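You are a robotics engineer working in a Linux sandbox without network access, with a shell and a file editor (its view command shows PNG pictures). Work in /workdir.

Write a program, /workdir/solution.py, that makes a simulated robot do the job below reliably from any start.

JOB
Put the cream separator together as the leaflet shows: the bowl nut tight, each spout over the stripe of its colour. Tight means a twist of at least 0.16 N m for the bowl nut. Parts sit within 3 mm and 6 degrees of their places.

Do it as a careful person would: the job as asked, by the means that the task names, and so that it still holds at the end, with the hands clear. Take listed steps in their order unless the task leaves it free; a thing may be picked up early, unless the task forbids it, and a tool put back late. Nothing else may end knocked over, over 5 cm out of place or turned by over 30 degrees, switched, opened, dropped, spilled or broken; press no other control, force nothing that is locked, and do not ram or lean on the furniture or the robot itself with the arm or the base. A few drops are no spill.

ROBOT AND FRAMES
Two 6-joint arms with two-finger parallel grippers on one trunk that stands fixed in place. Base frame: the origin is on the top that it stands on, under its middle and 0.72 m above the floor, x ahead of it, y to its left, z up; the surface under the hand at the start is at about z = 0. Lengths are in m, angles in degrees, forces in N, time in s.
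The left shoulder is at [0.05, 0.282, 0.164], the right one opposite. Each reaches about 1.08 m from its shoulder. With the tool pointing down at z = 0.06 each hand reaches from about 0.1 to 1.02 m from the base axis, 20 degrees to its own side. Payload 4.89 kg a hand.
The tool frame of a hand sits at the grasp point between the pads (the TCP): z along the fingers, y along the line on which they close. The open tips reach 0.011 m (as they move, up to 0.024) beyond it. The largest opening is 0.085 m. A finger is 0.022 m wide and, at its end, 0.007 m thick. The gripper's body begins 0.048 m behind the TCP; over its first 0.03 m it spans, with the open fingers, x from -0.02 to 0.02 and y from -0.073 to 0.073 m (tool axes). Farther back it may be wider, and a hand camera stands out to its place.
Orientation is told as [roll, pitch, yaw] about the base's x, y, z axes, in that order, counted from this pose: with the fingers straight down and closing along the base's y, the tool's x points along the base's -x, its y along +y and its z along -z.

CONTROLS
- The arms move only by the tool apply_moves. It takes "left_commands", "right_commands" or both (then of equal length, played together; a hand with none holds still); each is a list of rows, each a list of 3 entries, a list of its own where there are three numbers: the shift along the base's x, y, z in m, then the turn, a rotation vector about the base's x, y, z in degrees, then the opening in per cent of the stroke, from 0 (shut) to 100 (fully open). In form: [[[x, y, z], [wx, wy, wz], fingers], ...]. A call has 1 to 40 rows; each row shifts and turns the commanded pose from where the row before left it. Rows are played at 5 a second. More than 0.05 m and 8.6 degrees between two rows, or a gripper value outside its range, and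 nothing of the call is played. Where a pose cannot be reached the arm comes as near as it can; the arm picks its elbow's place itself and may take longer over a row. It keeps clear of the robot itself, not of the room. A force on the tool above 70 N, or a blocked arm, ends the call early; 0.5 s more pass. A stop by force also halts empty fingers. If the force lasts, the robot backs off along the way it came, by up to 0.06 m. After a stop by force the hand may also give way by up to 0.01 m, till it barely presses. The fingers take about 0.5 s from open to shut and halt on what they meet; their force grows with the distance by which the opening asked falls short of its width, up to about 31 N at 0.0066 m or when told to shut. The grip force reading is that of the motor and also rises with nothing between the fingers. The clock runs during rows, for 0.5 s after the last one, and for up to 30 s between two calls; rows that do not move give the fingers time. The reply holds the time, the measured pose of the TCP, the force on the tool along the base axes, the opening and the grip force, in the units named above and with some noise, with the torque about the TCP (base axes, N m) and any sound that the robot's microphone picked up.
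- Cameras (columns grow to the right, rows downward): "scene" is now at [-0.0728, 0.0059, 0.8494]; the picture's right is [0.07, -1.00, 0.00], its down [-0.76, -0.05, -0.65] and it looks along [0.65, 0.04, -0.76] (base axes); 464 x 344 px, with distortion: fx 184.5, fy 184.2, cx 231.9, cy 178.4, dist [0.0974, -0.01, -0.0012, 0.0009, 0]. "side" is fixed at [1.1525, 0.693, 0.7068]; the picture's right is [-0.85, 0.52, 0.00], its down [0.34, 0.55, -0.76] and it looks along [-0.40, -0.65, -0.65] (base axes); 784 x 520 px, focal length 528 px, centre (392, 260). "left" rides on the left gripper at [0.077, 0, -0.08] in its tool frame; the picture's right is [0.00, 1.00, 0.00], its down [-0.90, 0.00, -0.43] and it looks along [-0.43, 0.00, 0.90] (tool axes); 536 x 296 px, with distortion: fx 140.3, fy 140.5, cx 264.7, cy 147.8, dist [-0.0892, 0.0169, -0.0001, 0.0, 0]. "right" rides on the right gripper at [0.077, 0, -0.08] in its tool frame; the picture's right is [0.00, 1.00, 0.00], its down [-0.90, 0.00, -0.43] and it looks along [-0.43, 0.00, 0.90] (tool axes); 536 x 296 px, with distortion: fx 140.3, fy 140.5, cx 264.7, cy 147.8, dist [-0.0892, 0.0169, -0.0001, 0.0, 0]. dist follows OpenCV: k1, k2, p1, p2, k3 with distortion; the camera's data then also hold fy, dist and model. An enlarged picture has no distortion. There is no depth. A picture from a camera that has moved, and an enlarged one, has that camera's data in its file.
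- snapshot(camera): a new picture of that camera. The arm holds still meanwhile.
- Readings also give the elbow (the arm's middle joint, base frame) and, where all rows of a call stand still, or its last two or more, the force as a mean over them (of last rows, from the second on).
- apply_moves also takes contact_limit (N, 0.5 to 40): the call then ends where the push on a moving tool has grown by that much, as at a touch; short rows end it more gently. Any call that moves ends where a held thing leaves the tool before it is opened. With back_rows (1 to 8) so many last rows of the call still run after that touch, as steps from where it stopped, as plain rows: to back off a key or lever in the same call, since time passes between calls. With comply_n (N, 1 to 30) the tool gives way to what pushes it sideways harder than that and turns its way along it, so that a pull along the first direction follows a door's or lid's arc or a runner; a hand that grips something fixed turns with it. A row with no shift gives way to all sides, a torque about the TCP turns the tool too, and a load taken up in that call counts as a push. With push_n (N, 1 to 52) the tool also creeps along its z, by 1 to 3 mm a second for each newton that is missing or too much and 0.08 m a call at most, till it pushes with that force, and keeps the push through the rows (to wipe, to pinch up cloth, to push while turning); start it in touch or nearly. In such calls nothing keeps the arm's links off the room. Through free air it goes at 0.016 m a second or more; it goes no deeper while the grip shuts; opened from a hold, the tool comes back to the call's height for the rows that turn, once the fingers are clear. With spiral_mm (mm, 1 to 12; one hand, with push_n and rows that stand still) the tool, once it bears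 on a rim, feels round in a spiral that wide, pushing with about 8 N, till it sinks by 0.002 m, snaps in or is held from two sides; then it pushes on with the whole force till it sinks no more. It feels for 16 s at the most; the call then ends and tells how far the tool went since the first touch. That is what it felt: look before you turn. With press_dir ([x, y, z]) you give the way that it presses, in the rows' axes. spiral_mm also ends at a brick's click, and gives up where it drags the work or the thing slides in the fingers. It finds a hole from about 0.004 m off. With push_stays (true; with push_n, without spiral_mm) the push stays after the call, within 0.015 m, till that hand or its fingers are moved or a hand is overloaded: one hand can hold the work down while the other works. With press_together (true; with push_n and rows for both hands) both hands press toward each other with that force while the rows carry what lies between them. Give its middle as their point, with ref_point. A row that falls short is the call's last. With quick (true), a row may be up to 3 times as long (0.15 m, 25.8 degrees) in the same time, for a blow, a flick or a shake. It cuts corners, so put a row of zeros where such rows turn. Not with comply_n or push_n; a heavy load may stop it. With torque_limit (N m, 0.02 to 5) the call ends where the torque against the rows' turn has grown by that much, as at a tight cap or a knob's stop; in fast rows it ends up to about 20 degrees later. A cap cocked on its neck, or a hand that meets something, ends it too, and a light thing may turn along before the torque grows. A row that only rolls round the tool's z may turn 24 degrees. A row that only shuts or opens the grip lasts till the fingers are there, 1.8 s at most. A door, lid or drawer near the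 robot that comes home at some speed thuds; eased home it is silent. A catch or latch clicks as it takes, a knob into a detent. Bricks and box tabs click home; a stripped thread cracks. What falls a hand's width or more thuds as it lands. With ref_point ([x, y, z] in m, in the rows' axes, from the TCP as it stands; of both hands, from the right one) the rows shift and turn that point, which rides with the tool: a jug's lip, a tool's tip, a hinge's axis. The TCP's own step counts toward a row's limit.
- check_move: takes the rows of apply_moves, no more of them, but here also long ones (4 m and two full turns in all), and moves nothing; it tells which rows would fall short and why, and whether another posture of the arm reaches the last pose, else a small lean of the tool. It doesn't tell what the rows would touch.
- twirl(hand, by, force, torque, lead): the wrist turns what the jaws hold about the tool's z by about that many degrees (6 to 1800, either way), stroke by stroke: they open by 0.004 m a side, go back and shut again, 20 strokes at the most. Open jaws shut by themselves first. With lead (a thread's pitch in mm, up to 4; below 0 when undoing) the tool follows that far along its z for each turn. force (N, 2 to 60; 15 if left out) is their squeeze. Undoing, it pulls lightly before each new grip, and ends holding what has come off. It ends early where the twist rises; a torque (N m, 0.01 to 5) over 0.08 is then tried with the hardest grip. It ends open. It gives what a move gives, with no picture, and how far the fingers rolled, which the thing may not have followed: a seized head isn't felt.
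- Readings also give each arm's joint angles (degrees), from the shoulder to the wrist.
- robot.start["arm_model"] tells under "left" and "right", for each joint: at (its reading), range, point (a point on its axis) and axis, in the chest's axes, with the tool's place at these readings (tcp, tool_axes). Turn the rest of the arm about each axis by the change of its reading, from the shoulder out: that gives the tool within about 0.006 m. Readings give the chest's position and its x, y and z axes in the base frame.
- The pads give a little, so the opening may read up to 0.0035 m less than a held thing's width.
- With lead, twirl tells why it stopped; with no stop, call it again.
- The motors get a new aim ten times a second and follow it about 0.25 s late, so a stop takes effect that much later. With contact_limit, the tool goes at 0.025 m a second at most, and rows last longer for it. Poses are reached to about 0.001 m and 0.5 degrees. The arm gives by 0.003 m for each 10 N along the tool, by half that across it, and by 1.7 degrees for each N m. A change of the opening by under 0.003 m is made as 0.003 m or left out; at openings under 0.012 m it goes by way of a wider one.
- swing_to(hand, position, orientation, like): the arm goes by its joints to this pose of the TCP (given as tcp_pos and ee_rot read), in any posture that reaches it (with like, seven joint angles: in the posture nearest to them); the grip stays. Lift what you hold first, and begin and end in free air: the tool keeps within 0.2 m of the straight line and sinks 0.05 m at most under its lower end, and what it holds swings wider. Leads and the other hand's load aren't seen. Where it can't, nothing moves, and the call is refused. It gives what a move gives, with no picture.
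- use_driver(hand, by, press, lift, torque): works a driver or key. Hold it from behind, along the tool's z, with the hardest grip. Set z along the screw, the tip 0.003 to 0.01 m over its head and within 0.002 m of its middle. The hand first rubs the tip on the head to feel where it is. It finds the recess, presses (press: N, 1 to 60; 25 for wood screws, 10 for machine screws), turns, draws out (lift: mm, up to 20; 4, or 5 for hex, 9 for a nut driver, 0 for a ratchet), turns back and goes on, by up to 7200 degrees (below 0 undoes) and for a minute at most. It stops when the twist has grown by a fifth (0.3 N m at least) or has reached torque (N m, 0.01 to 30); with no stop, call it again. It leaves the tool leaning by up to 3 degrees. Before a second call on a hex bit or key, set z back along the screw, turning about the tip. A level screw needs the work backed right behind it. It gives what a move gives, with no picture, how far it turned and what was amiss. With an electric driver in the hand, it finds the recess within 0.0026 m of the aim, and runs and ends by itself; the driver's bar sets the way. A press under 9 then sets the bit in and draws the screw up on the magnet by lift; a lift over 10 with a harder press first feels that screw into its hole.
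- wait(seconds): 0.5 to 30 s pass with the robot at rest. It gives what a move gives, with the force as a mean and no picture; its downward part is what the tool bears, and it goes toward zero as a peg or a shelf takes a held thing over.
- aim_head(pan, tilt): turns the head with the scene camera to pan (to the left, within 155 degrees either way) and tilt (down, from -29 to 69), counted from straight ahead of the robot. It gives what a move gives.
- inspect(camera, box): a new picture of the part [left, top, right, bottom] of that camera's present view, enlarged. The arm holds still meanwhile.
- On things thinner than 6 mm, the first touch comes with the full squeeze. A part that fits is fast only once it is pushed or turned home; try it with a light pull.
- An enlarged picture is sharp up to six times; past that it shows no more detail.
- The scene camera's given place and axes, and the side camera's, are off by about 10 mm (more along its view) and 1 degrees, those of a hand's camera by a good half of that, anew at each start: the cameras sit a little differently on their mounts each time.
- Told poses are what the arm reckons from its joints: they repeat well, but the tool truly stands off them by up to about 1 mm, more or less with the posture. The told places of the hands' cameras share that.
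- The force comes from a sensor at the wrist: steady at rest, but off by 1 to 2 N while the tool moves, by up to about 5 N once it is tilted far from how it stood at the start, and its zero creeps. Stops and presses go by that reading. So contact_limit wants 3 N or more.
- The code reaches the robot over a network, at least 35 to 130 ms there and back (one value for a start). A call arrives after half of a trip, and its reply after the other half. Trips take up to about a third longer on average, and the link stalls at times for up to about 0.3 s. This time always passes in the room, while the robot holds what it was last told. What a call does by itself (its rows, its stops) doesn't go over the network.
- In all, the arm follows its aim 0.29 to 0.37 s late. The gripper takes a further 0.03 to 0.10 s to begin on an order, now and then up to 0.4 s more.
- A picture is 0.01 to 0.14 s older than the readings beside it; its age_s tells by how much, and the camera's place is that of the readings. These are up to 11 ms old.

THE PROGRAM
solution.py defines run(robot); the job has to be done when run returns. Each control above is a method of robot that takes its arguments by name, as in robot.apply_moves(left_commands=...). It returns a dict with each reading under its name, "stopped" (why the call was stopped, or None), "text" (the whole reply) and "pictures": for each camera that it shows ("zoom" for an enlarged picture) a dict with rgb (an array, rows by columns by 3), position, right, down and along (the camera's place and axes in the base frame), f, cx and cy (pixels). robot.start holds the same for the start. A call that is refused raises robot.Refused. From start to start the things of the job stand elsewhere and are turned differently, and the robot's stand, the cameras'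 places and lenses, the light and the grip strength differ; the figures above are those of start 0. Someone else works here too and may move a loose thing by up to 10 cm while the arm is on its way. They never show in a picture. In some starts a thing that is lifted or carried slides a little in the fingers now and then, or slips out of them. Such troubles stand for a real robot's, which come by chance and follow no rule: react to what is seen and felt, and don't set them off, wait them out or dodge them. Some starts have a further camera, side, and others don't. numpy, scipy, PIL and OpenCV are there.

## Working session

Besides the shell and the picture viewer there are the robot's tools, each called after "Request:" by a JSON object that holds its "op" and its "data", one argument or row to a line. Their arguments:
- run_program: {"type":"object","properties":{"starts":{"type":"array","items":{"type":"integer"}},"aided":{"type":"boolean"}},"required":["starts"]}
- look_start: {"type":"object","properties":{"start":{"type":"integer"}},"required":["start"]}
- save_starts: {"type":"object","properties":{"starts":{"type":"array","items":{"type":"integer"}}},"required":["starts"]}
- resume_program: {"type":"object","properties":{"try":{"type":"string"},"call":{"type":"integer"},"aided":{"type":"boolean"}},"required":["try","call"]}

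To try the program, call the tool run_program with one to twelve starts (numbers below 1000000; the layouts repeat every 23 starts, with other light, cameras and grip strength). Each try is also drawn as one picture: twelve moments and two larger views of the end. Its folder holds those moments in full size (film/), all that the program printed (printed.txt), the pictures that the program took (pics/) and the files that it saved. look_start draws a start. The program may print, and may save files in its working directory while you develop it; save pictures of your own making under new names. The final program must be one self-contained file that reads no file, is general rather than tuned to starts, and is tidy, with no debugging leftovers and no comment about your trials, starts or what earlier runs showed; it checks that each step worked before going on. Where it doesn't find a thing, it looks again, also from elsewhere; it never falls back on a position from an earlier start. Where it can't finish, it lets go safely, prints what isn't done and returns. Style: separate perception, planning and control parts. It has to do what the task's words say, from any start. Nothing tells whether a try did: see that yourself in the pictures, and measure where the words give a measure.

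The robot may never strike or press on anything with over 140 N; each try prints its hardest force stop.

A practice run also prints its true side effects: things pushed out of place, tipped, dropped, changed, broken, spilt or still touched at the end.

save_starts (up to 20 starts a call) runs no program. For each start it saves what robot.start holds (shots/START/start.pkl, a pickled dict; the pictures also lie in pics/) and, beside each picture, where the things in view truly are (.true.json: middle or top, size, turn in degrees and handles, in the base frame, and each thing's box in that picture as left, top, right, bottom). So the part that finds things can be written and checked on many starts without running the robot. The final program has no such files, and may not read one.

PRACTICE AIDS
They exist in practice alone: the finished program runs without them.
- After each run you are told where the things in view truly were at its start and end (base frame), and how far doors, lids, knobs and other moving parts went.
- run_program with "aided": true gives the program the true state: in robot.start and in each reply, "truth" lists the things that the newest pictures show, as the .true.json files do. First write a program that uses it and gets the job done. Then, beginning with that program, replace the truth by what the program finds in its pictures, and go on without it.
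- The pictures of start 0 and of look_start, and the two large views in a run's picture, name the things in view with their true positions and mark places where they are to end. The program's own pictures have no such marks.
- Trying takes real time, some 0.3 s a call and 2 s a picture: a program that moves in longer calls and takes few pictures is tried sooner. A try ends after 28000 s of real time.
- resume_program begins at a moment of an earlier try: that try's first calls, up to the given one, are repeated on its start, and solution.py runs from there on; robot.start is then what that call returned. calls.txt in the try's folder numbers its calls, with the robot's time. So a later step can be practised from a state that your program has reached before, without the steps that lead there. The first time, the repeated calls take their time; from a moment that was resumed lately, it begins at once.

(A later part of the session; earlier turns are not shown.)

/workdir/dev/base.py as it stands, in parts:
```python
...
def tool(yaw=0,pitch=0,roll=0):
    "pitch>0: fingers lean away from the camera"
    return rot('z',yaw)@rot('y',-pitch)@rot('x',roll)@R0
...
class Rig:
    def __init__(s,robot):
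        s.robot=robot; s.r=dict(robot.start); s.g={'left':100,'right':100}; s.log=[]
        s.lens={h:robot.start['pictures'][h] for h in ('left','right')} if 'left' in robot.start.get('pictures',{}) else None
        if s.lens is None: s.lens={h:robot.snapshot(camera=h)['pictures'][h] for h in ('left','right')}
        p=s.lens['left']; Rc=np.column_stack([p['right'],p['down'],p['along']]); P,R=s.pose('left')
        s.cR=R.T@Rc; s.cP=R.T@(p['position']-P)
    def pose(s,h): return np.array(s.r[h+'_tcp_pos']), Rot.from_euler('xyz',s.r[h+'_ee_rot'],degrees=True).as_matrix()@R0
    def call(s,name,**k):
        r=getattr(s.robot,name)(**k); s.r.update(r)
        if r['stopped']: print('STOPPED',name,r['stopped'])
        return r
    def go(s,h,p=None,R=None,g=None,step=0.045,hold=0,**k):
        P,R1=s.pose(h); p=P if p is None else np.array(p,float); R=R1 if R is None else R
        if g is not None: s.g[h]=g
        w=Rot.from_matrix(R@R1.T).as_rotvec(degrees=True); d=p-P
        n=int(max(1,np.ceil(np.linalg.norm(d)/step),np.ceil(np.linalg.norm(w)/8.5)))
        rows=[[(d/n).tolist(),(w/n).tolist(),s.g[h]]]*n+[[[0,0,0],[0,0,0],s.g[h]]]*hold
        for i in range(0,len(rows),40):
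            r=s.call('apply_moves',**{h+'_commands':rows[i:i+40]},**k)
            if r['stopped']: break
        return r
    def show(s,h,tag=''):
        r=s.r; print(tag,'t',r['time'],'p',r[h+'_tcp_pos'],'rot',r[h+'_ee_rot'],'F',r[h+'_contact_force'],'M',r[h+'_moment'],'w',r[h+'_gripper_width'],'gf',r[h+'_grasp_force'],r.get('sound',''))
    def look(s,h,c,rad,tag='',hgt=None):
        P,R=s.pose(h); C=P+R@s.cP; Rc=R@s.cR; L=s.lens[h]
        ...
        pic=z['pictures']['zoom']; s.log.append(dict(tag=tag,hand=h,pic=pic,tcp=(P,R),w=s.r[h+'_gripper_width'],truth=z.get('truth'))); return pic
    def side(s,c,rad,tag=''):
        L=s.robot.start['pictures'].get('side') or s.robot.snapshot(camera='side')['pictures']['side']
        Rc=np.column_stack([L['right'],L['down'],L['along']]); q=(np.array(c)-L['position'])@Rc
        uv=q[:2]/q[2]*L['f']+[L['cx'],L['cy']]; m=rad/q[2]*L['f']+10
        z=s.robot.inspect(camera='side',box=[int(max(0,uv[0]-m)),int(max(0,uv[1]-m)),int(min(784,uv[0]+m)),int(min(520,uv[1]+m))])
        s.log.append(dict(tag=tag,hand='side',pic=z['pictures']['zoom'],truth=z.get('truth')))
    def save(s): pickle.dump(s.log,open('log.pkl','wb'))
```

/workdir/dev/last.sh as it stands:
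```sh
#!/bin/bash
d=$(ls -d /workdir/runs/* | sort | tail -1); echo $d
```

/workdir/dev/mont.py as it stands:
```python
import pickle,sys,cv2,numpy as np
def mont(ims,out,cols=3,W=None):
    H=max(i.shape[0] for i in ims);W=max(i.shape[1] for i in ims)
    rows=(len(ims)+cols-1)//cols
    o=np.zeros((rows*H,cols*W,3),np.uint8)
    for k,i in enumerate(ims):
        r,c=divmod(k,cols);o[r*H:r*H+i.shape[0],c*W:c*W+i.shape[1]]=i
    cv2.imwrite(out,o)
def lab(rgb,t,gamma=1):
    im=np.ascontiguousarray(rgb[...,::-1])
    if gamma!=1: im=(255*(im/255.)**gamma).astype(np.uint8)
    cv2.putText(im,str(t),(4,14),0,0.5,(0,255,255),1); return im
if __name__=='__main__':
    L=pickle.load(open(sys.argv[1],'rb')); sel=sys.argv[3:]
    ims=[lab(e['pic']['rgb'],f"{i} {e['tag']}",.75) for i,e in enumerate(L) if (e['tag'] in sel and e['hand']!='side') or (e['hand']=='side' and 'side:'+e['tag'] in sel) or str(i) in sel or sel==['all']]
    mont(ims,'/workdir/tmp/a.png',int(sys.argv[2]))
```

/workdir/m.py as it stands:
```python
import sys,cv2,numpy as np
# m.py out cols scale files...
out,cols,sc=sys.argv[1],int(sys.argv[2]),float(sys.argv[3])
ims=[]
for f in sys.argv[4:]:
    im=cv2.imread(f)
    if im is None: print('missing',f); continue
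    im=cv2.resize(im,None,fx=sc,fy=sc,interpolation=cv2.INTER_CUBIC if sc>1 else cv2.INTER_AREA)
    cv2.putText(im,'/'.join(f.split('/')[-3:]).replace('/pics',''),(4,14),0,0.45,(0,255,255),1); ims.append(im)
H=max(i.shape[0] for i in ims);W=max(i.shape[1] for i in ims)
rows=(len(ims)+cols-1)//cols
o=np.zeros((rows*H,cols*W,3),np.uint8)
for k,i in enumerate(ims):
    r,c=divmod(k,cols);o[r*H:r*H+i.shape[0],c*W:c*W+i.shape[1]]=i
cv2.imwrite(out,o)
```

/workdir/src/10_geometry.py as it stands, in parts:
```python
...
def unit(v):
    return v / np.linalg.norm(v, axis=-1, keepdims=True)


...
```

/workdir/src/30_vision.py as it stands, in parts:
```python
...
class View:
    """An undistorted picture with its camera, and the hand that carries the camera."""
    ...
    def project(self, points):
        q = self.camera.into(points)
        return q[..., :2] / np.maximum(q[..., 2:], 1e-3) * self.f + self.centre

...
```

```bash
cd /workdir; d=$(dev/last.sh); head -c 4300 $d/printed.txt | cut -c1-160; python3 dev/mont.py $d/log.pkl 3 f0 f20 f68 held placed side:held side:placed
```

```text
a t 1.5 p [0.7201, -0.2502, 0.2899] rot [0.0, 0.1, 0.0] F [-0.1, 0.6, 0.0] M [-0.09, -0.01, 0.0] w 0.0853 gf 0.1 
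wait t 2.6 p [0.72, -0.2503, 0.2899] rot [0.0, -0.1, 0.0] F [-0.2, 0.2, 0.0] M [-0.05, -0.02, 0.0] w 0.0853 gf 0.0 
wait t 3.7 p [0.72, -0.2503, 0.2898] rot [0.0, -0.1, 0.0] F [-0.2, 0.5, -0.1] M [-0.09, -0.02, -0.01] w 0.0853 gf 0.0 
wait t 4.8 p [0.72, -0.2503, 0.2898] rot [0.0, -0.1, 0.0] F [-0.3, 0.3, 0.0] M [-0.06, -0.03, -0.01] w 0.0853 gf 0.2 
b t 7.4 p [0.8006, -0.0805, 0.2004] rot [0.0, -0.1, 0.0] F [-0.3, 0.0, -0.2] M [0.0, -0.04, -0.01] w 0.0853 gf 0.1 
zero t 9.2 p [0.8004, -0.0793, 0.2003] rot [0.0, -0.1, 0.0] F [-0.4, 0.4, 0.2] M [-0.05, -0.07, -0.01] w 0.0853 gf 0.0 
zero t 10.2 p [0.8004, -0.0792, 0.2002] rot [0.0, -0.1, 0.0] F [-0.6, 0.3, 0.0] M [-0.03, -0.1, -0.01] w 0.0853 gf 0.0 
zero t 11.1 p [0.8004, -0.0792, 0.2002] rot [0.0, -0.1, 0.0] F [-0.5, -0.1, 0.3] M [0.01, -0.08, 0.0] w 0.0853 gf 0.0 
c t 13.1 p [0.8197, -0.0504, 0.0597] rot [-0.1, 0.1, 0.0] F [-0.2, 0.1, 0.3] M [-0.01, -0.03, 0.0] w 0.0 gf 25.0 
STOPPED apply_moves stopped in row 29 (right hand): the force on the tool changed by as much as was asked; the commanded pose now lies on the row's line, as far
touch t 19.5 p [0.82, -0.0506, 0.0341] rot [-0.1, 0.1, 0.0] F [-0.4, 0.1, 1.1] M [-0.01, -0.05, 0.01] w 0.0 gf 20.9 
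time: 19.5
left_tcp_pos: [0.6198, 0.2446, 0.2838]
left_ee_rot: [0.0, 0.0, 0.0]
left_contact_force: [-0.2, 0.1, -0.5]
left_moment: [-0.02, -0.02, -0.02]
left_gripper_width: 0.0853
left_grasp_force: 0.1
left_joint angles: [4.2, 11.2, 0.0, 86.8, 98.0, 90.0, 4.2]
left_elbow: [0.142, 0.407, 0.5809]
right
wait t 20.6 p [0.82, -0.0506, 0.0341] rot [-0.1, 0.1, 0.0] F [0.3, 0.3, 0.5] M [-0.04, 0.06, 0.01] w 0.0 gf 20.6 
zero t 21.5 p [0.82, -0.0506, 0.0341] rot [-0.1, 0.1, 0.0] F [-0.2, 0.1, 0.9] M [-0.02, -0.01, 0.01] w 0.0 gf 21.0 
up t 22.7 p [0.8198, -0.0495, 0.045] rot [-0.1, 0.1, 0.0] F [-0.2, -0.2, -0.2] M [0.03, -0.03, -0.02] w 0.0 gf 24.7 
STOPPED apply_moves stopped in row 8 (right hand): the force on the tool changed by as much as was asked; the commanded pose now lies on the row's line, as far 
touch t 24.9 p [0.8201, -0.0494, 0.0341] rot [-0.1, 0.1, 0.0] F [-0.2, 0.6, 0.6] M [-0.08, -0.02, 0.0] w 0.0 gf 20.9 

wait t 26.0 p [0.8201, -0.0494, 0.0341] rot [-0.1, 0.1, 0.0] F [0.0, 0.1, 0.1] M [-0.02, -0.01, -0.01] w 0.0 gf 21.1 
zero t 26.9 p [0.8201, -0.0494, 0.0341] rot [-0.1, 0.1, 0.0] F [0.1, 0.6, 0.2] M [-0.08, 0.02, -0.01] w 0.0 gf 20.7 
up t 28.1 p [0.8197, -0.0505, 0.0452] rot [-0.1, 0.1, 0.0] F [-0.1, 0.2, -0.1] M [-0.01, -0.01, -0.02] w 0.0 gf 25.5 
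STOPPED apply_moves stopped in row 5 (right hand): the force on the tool changed by as much as was asked; the commanded pose now lies on the row's line, as far 
touch t 29.6 p [0.8196, -0.0505, 0.0343] rot [-0.1, 0.1, 0.0] F [0.0, 0.6, 1.1] M [-0.07, 0.0, 0.0] w 0.0 gf 21.2 

wait t 30.7 p [0.8196, -0.0505, 0.0343] rot [-0.1, 0.1, 0.0] F [0.0, 0.1, 0.6] M [0.02, 0.0, 0.01] w 0.0 gf 21.2 
zero t 31.7 p [0.8196, -0.0505, 0.0343] rot [-0.1, 0.1, 0.0] F [0.0, 0.2, 0.6] M [-0.01, 0.01, 0.0] w 0.0 gf 21.1 
up t 32.8 p [0.8197, -0.0494, 0.0443] rot [-0.1, 0.1, 0.0] F [0.3, 0.4, -0.4] M [-0.07, 0.05, 0.0] w 0.0 gf 24.8 
c t 34.2 p [0.8205, -0.0503, 0.0425] rot [0.0, -0.3, 0.0] F [-0.4, 0.0, -0.1] M [-0.01, -0.05, 0.0] w 0.026 gf 0.2 
STOPPED apply_moves stopped in row 12 (right hand): the force on the tool changed by as much as was asked; the commanded pose now lies on the row's line, as far
touch t 37.1 p [0.8206, -0.0502, 0.0341] rot [0.0, -0.3, 0.0] F [-0.3, -0.2, 0.7] M [0.01, -0.06, 0.01] w 0.026 gf 0.1 
c t 39.6 p [0.82, -0.0501, 0.0421] rot [-0.1, 0.2, 0.0] F [-0.1, 0.2, -0.1] M [-0.03, -0.01, -0.01] w 0.058 gf 0.0 
STOPPED apply_moves stopped in row 15 (right hand): the force on the tool changed by as much as was asked; the commanded pose now lies on the row's line, as far
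touch t 43.1 p [0.8201, -0.05, 0.0296] rot [0.0, 0.2, 0.0] F [-0.4, 0.0, 0.6] M [0.0, -0.04, 0.01] w 0.058 gf 0.0 
0 t 47.3 p [0.8199, -0.0499, 0.1994] rot [-0.1, 0.2, 0.0] F [-0.3, 0.2, -0.1] M [-0.02, -0.04, -0.02] w 0.0 gf 25.2 
10 t 48.5 p [0.8199, -0.0499, 0.2007] rot [-0.1, 0.
```

View /workdir/tmp/a.png

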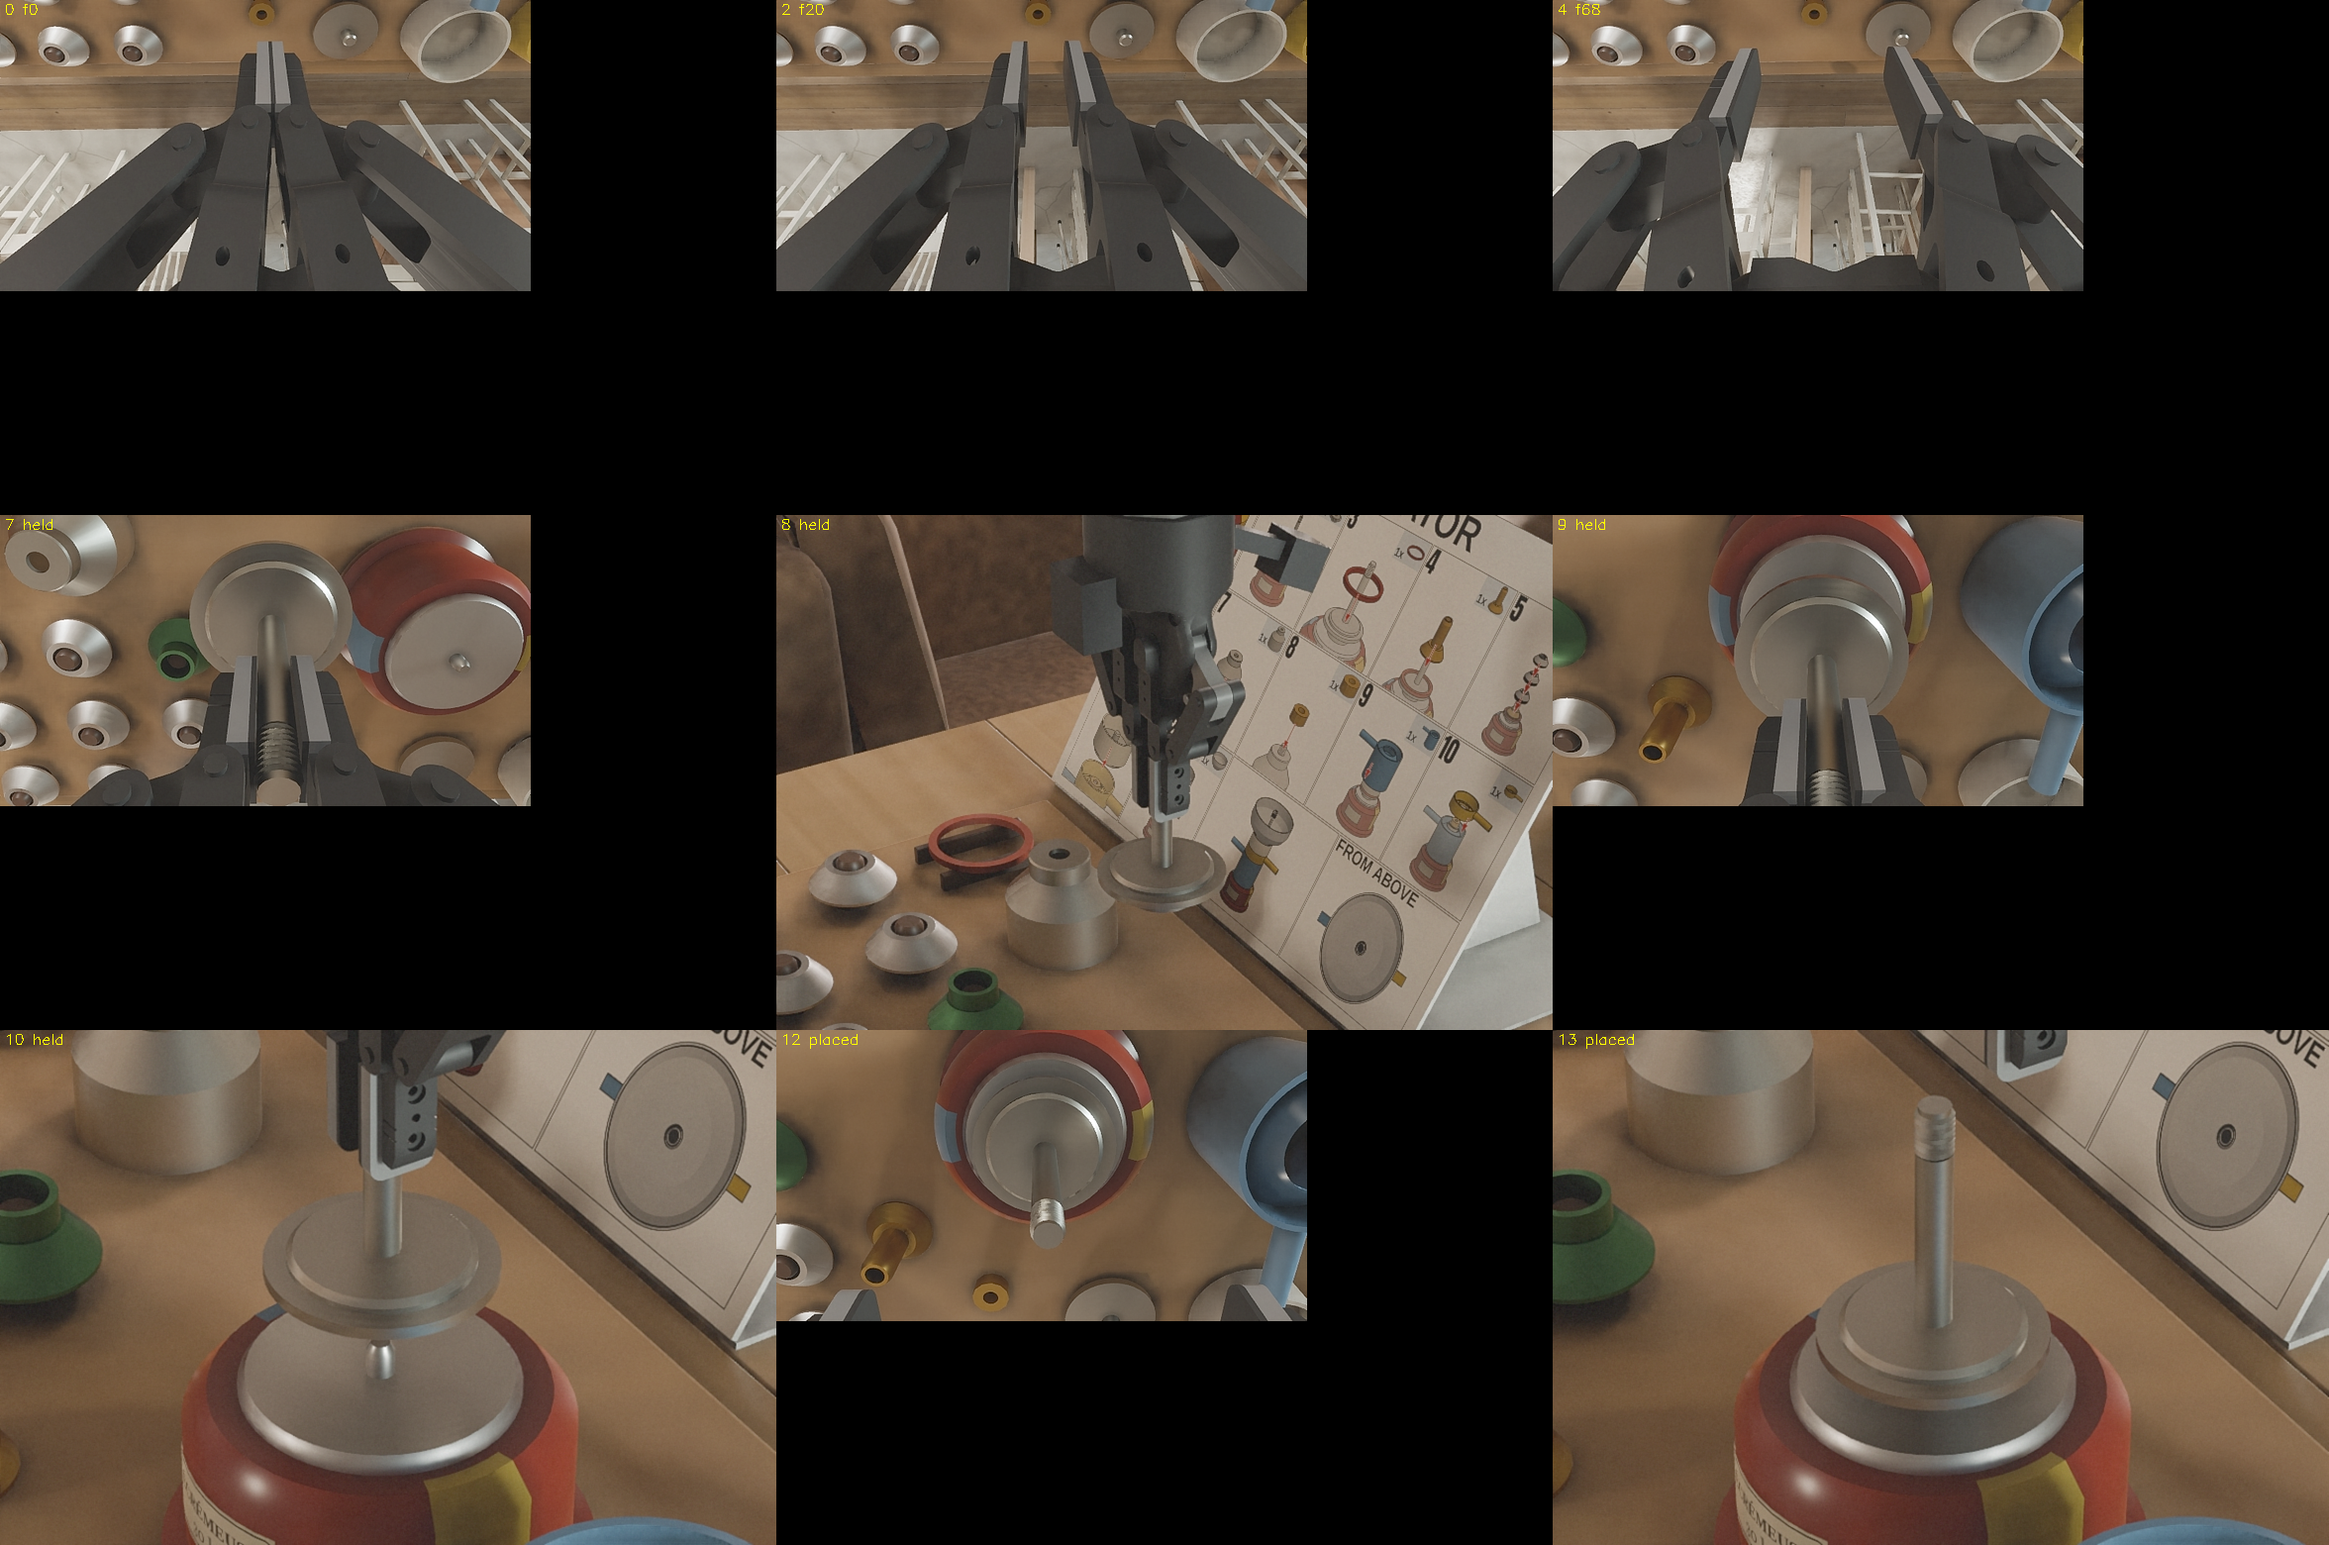

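```bash
cd /workdir
python3 - <<'E'
s=open('/workdir/dev/base.py').read()
s=s.replace("s.log=[]\n","s.log=[]; s.aim={}\n",1)
s=s.replace("P,R1=s.pose(h); p=P if","P,R1=s.aim.get(h) or s.pose(h); p=P if")
s=s.replace("            if r['stopped']: break\n        return r","            if r['stopped']: break\n        s.aim[h]=(p,R)\n        if r['stopped']: s.aim[h]=(P+d*((s.pose(h)[0]-P)@d)/max(d@d,1e-12),R)\n        if 'push_n' in k or 'comply_n' in k: s.aim[h]=None\n        return r")
s=s.replace("print('STOPPED',name,r['stopped'])","print('STOP',r['stopped'][:90])")
s=s.replace("        s.r=dict","        s.r=dict")
s=s.replace("s.robot=robot; s.r=dict(robot.start);","s.robot=robot; s.r=dict(robot.start if 'left_tcp_pos' in robot.start else robot.wait(seconds=.5));")
s=s.replace("        if r['stopped']: print","        for l in r['text'].split('\\n'):\n            if not l.startswith(('left_','right_','time','chest','head','left joints','right joints')): print('  >',l[:260])\n        if 0: print")
s=s.replace("    def side(s,c,rad,tag=''):\n        L=s.robot.start['pictures'].get('side') or s.robot.snapshot(camera='side')['pictures']['side']","    def side(s,c,rad,tag=''):\n        L=s.sidecam=getattr(s,'sidecam',None) or s.robot.start['pictures'].get('side') or s.robot.snapshot(camera='side')['pictures']['side']")
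open('/workdir/dev/base.py','w').write(s)
s=open('/workdir/dev/mont.py').read()
s=s.replace("    H=max(i.shape[0]","    ims=[cv2.resize(i,(443,294),interpolation=cv2.INTER_AREA) if i.shape[0]==520 else i for i in ims]\n    H=max(i.shape[0]")
open('/workdir/dev/mont.py','w').write(s)
E
cat > solution.py <<'E'
import sys; sys.path.insert(0,'/workdir/dev')
from base import *
def reach(w): return np.sqrt(0.05715**2-(w/2-0.0052)**2)-0.0321
def run(robot):
    g=Rig(robot); h='right'; A=np.array
    B=A([.7212,-.0106,0]); U=A([0,0,1.])
    # ring
    R=tool(0,-30); G=A([-.005,0,reach(.069)-.006]); off=R@G
    c=A([.6564,-.3855,.0244])
    g.go(h,c+U*.2,tool(0)); g.go(h,c-off+U*.06,R); g.go(h,c-off,step=.02,hold=1); g.show(h,'ring')
    for o in (82,78):
        g.go(h,g=o); g.show(h,o)
    g.go(h,c-off+U*.05,step=.02); g.show(h,'lift'); g.look(h,c+U*.05,.04,'ring',.005)
    g.go(h,c-off+U*.18); g.go(h,B+U*.204-off,hold=1); g.go(h,B+U*.115-off,step=.02,hold=1); g.show(h,'low');g.look(h,B+U*.11,.04,'ring',.01); g.side(B+U*.14,.06,'ring')
    g.go(h,B+U*.102-off,step=.002,contact_limit=3); g.show(h,'down')
    g.go(h,g=95); g.go(h,B+U*.22-off,step=.03); g.side(B+U*.11,.04,'ring')
    def pp(name,c,zg,open_,grip,zseat,zc=.2,extra=.003,rel=None,rad=.04,lim=4):
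        c=A(c)
        g.go(h,A([c[0],c[1],.23]),tool(0),g=open_); g.go(h,c+U*(zg+.03)); g.go(h,c+U*zg,step=.015,hold=1); g.go(h,g=grip); g.show(h,name+' grip')
        g.go(h,A([c[0],c[1],zc+zg]),step=.03); g.go(h,B+U*(zc+zg),hold=2); g.show(h,'over'); g.look(h,B+U*(zc+.01),rad,name,.015)
        g.go(h,B+U*(zseat+zg-extra),step=.005,contact_limit=lim); g.show(h,'down'); print('bottom z',g.pose(h)[0][2]-zg)
        if rel is None: rel=open_
        if rel>=0:
            g.go(h,g=rel); g.go(h,B+U*.24,step=.03); g.side(B+U*.14,.05,name)
    pp('dist',[.8223,-.125,.01],.058,50,0,.1057,.19)
    for x,y in [(.751,-.2955),(.751,-.3855),(.836,-.2055),(.836,-.2955),(.836,-.3855),(.921,-.2055),(.921,-.2955),(.921,-.3855)]:
        pp('disc',[x+.0004,y,.022],.016,85,55,.126,.19,0)
    pp('green',[.7514,-.2055,.022],.0245+.018,60,0,.122,.19)
    pp('hood',[.6563,-.2706,.01],.0235+.054,70,0,.1064,.19)
    pp('nut',[.8803,-.0548,.01],.0245+.002,60,0,.17,.19,rel=-1,rad=.02)
    g.side(B+U*.18,.03,'nut')
    g.save()
E
```

```text
(no output)
```

Request:
{"op": "resume_program", "data": {
  "try": "005_start0",
  "call": 56
}}

```text
start 0: the program ran to its end; ended at 306 s after 149 calls; force stops 0; side effects: sep bowl is still touched; picture: runs/006_start0/film.png
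truly, at the start (base frame, m): bowl foot middle [0.664, -0.132, 0.058], turned -93.0 degrees; brass distributor middle [0.822, -0.125, 0.039], turned -15.0 degrees; cone disc middle [0.921, -0.386, 0.03], turned 90.0 degrees; cone disc middle [0.921, -0.296, 0.03], turned 90.0 degrees; rubber ring middle [0.656, -0.386, 0.025], turned 90.0 degrees; cone disc middle [0.921, -0.206, 0.03], turned 90.0 degrees; cone disc middle [0.836, -0.386, 0.03], turned 90.0 degrees; cone disc middle [0.836, -0.296, 0.03], turned 90.0 degrees; bowl hood middle [0.656, -0.271, 0.042], turned 90.0 degrees; cone disc middle [0.836, -0.206, 0.03], turned 90.0 degrees; cone disc middle [0.751, -0.386, 0.03], turned 90.0 degrees; cone disc middle [0.751, -0.296, 0.03], turned 90.0 degrees; milk tank middle [0.681, 0.34, 0.05], turned 68.0 degrees; green top cone middle [0.751, -0.206, 0.036], turned 90.0 degrees; blue milk spout middle [0.76, 0.139, 0.053], turned 0.0 degrees; tap stopper middle [0.571, 0.088, 0.015], turned 72.0 degrees
truly, at the end (base frame, m): bowl foot middle [0.721, -0.01, 0.134], turned -94.0 degrees; brass distributor middle [0.722, -0.01, 0.135], turned -15.0 degrees; cone disc middle [0.721, -0.01, 0.138], turned 90.0 degrees; cone disc middle [0.721, -0.009, 0.135], turned 90.0 degrees; rubber ring middle [0.655, -0.385, 0.025], turned 91.0 degrees; cone disc middle [0.721, -0.009, 0.131], turned 83.0 degrees; cone disc middle [0.722, -0.009, 0.128], turned 89.0 degrees; cone disc middle [0.722, -0.009, 0.125], turned 89.0 degrees; bowl hood middle [0.721, -0.009, 0.135], turned 90.0 degrees; cone disc middle [0.722, -0.01, 0.122], turned 90.0 degrees; cone disc middle [0.722, -0.01, 0.119], turned 94.0 degrees; cone disc middle [0.722, -0.01, 0.116],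 turned 90.0 degrees; milk tank middle [0.681, 0.34, 0.05], turned 68.0 degrees; green top cone middle [0.721, -0.009, 0.146], turned 90.0 degrees; blue milk spout middle [0.761, 0.14, 0.053], turned 0.0 degrees; tap stopper middle [0.571, 0.088, 0.015], turned 72.0 degrees
 0.0387 gf 30.9 
  > hardest press of base, trunk or arm so far: 76 N
  > stops so far: 2
  > hardest press of base, trunk or arm so far: 76 N
  > stops so far: 2
over t 286.9 p [0.7132, -0.0089, 0.2673] rot [1.0, -3.4, 0.5] F [-0.4, -0.2, -1.0] M [0.04, -0.06, -0.02] w 0.0387 gf 30.9 
  > hardest press of base, trunk or arm so far: 76 N
  > stops so far: 2
down t 291.3 p [0.7136, -0.009, 0.1808] rot [0.9, -3.4, 0.5] F [-0.2, 0.0, -0.9] M [0.01, -0.02, -0.01] w 0.0387 gf 30.7 
bottom z 0.10329999999999999
  > hardest press of base, trunk or arm so far: 76 N
  > stops so far: 2
  > hardest press of base, trunk or arm so far: 76 N
  > stops so far: 2
  > right hand out of reach, approached as far as the arm can: row 4 (row 4: joint 3 at its end (1 is at the shoulder); short by 0.007 m and 0.0 degrees)
  > the right upper arm leant on something, up to 82 N
  > hardest press of base, trunk or arm so far: 81 N
  > stops so far: 3
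  > stopped in row 4 (right hand): the arm was blocked (upper arm on something outside); the commanded pose is now the measured one
  > the right upper arm leant on something, up to 43 N
  > hardest press of base, trunk or arm so far: 81 N
  > stops so far: 3
  > hardest press of base, trunk or arm so far: 81 N
  > stops so far: 3
  > hardest press of base, trunk or arm so far: 81 N
  > stops so far: 3
nut grip t 300.5 p [0.8811, -0.058, 0.0648] rot [1.4, -5.0, 0.5] F [-0.6, 0.0, 0.5] M [0.02, -0.08, 0.0] w 0.0 gf 25.3 
  > right hand out of reach, approached as far as the arm can: row 6 (row 6: joint 3 at its end (1 is at the shoulder); short by 0.021 m and 0.0 degrees)
  > the right upper arm leant on something, up to 79 N
  > hardest press of base, trunk or arm so far: 81 N
  > stops so far: 4
  > stopped in row 6 (right hand): the arm was blocked (upper arm on something outside); the commanded pose is now the measured one
  > the right upper arm leant on something, up to 63 N
  > hardest press of base, trunk or arm so far: 81 N
  > stops so far: 4
over t 304.5 p [0.7216, -0.0138, 0.2159] rot [1.7, -6.0, 0.5] F [0.5, -0.1, 0.1] M [0.03, 0.04, -0.01] w 0.0 gf 25.2 
  > hardest press of base, trunk or arm so far: 81 N
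  > stops so far: 4
  > stopped in row 4 (right hand): the force on the tool changed by as much as was asked; the commanded pose now lies on the row's line, as far along as the tool got
down t 306.1 p [0.7216, -0.0138, 0.2066] rot [1.7, -5.9, 0.4] F [-0.6, 0.1, 1.0] M [-0.02, -0.07, -0.01] w 0.0 gf 25.1 
bottom z 0.1801
```

```bash
cd /workdir; d=$(dev/last.sh); cut -c1-150 $d/printed.txt | grep -v '^over' | head -24; python3 dev/mont.py $d/log.pkl 4 0 1 2 3 4 5 6 7 9 21 22 23 24 25 26 27
```

```text
ring t 82.9 p [0.6579, -0.3864, 0.0374] rot [0.2, 29.9, 0.0] F [1.0, 0.9, -0.7] M [-0.12, 0.19, 0.1] w 0.0848 gf 0.0 
82 t 84.2 p [0.6579, -0.3864, 0.0374] rot [0.2, 29.9, 0.0] F [0.7, 1.1, -0.2] M [-0.13, 0.14, 0.1] w 0.0699 gf 0.9 
78 t 85.4 p [0.6579, -0.3864, 0.0375] rot [0.2, 29.9, 0.0] F [0.4, 0.9, -0.2] M [-0.11, 0.1, 0.09] w 0.0655 gf 0.5 
lift t 86.7 p [0.6579, -0.3864, 0.0873] rot [0.2, 29.8, 0.0] F [0.3, 1.0, -1.4] M [-0.11, 0.17, 0.07] w 0.0653 gf 0.1 
  > right hand out of reach, approached as far as the arm can: row 8 (row 8: joint 3 at its end (1 is at the shoulder); short by 0.006 m and 0.0 degre
  > the right upper arm leant on something, up to 76 N
  > hardest press of base, trunk or arm so far: 76 N
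  > stops so far: 1
  > stopped in row 9 (right hand): the arm was blocked (upper arm on something outside); the commanded pose is now the measured one
  > the right upper arm leant on something, up to 47 N
  > hardest press of base, trunk or arm so far: 76 N
  > stops so far: 1
low t 93.9 p [0.7171, -0.0098, 0.1575] rot [0.6, 28.0, 0.3] F [0.4, 0.2, -0.4] M [-0.03, 0.09, 0.03] w 0.0653 gf 0.1 
  > the right upper arm leant on something, up to 46 N
  > hardest press of base, trunk or arm so far: 76 N
  > stops so far: 1
down t 96.3 p [0.7177, -0.0092, 0.1419] rot [0.6, 28.1, 0.3] F [0.6, 0.9, -0.5] M [-0.12, 0.12, 0.08] w 0.0653 gf 0.0 
  > the right upper arm leant on something, up to 21 N
  > hardest press of base, trunk or arm so far: 76 N
  > stops so far: 1
  > right hand out of reach, approached as far as the arm can: row 2 (row 2: joint 3 at its end (1 is at the shoulder); short by 0.02 m and 0.0 degree
  > the right upper arm leant on something, up to 71 N
  > hardest press of base, trunk or arm so far: 76 N
  > stops so far: 2
```

View /workdir/tmp/a.png

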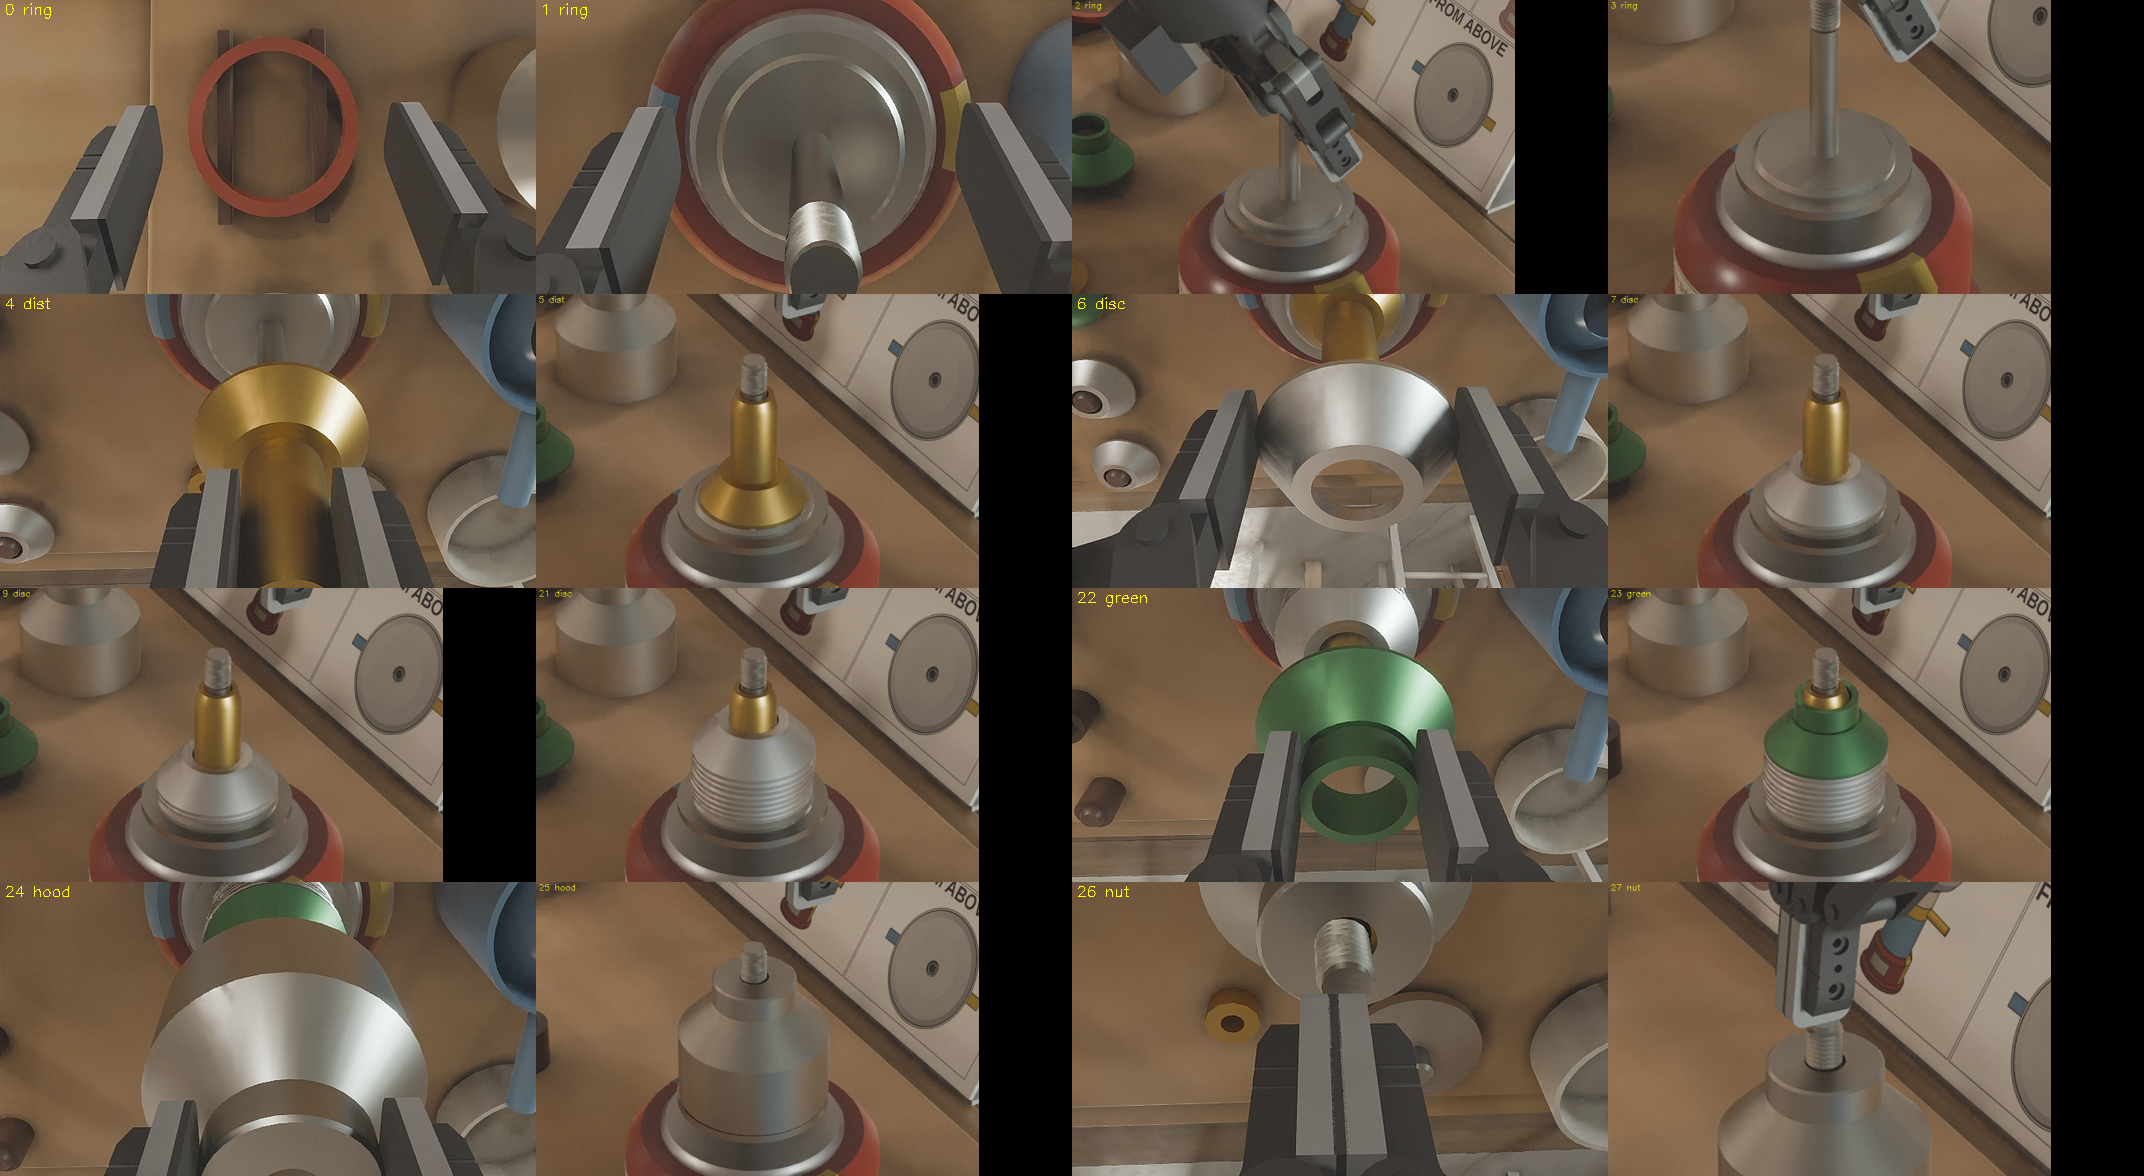

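```bash
cd /workdir
cat > dev/l1.py <<'E'
exec(open('/workdir/dev/geo.py').read())
import json
def load(p):
    d=json.load(open(p+'.json')); d['rgb']=cv2.imread(p+'.png')[...,::-1]; return d
v=View(load('runs/002_start0/pics/001_zoom'))
def ray(v,u): return v.camera.R@np.r_[(np.array(u)-v.centre)/v.f,1]
def onz(v,u,z): r=ray(v,u); return v.camera.p+r*(z-v.camera.p[2])/r[2]
a,b,c=onz(v,(425,510),0),onz(v,(170,292),0),onz(v,(600,440),0); print(a,b,c,np.linalg.norm(a-b))
r=ray(v,(613,158)); n=unit(b-a); t=(a-v.camera.p)@n/(r@n); print(v.camera.p+r*t)
print(v.project(np.array([[.6563,-.2706,.0737],[.6644,-.1319,.106]])))
E
python3 dev/l1.py; python3 m.py tmp/a.png 3 1 shots/{1,7,12,14,15,19}/pics/000_right.png shots/{1,7,12}/pics/000_scene.png
```

```text
[ 0.54544958 -0.05908258  0.        ] [ 0.54652664 -0.49771465  0.        ] [ 0.35368232 -0.06251638  0.        ] 0.43863339000333806
[ 0.39502102 -0.05945196  0.26642327]
[[179.34110754 355.07406606]
 [254.35601694 399.6965941 ]]
```

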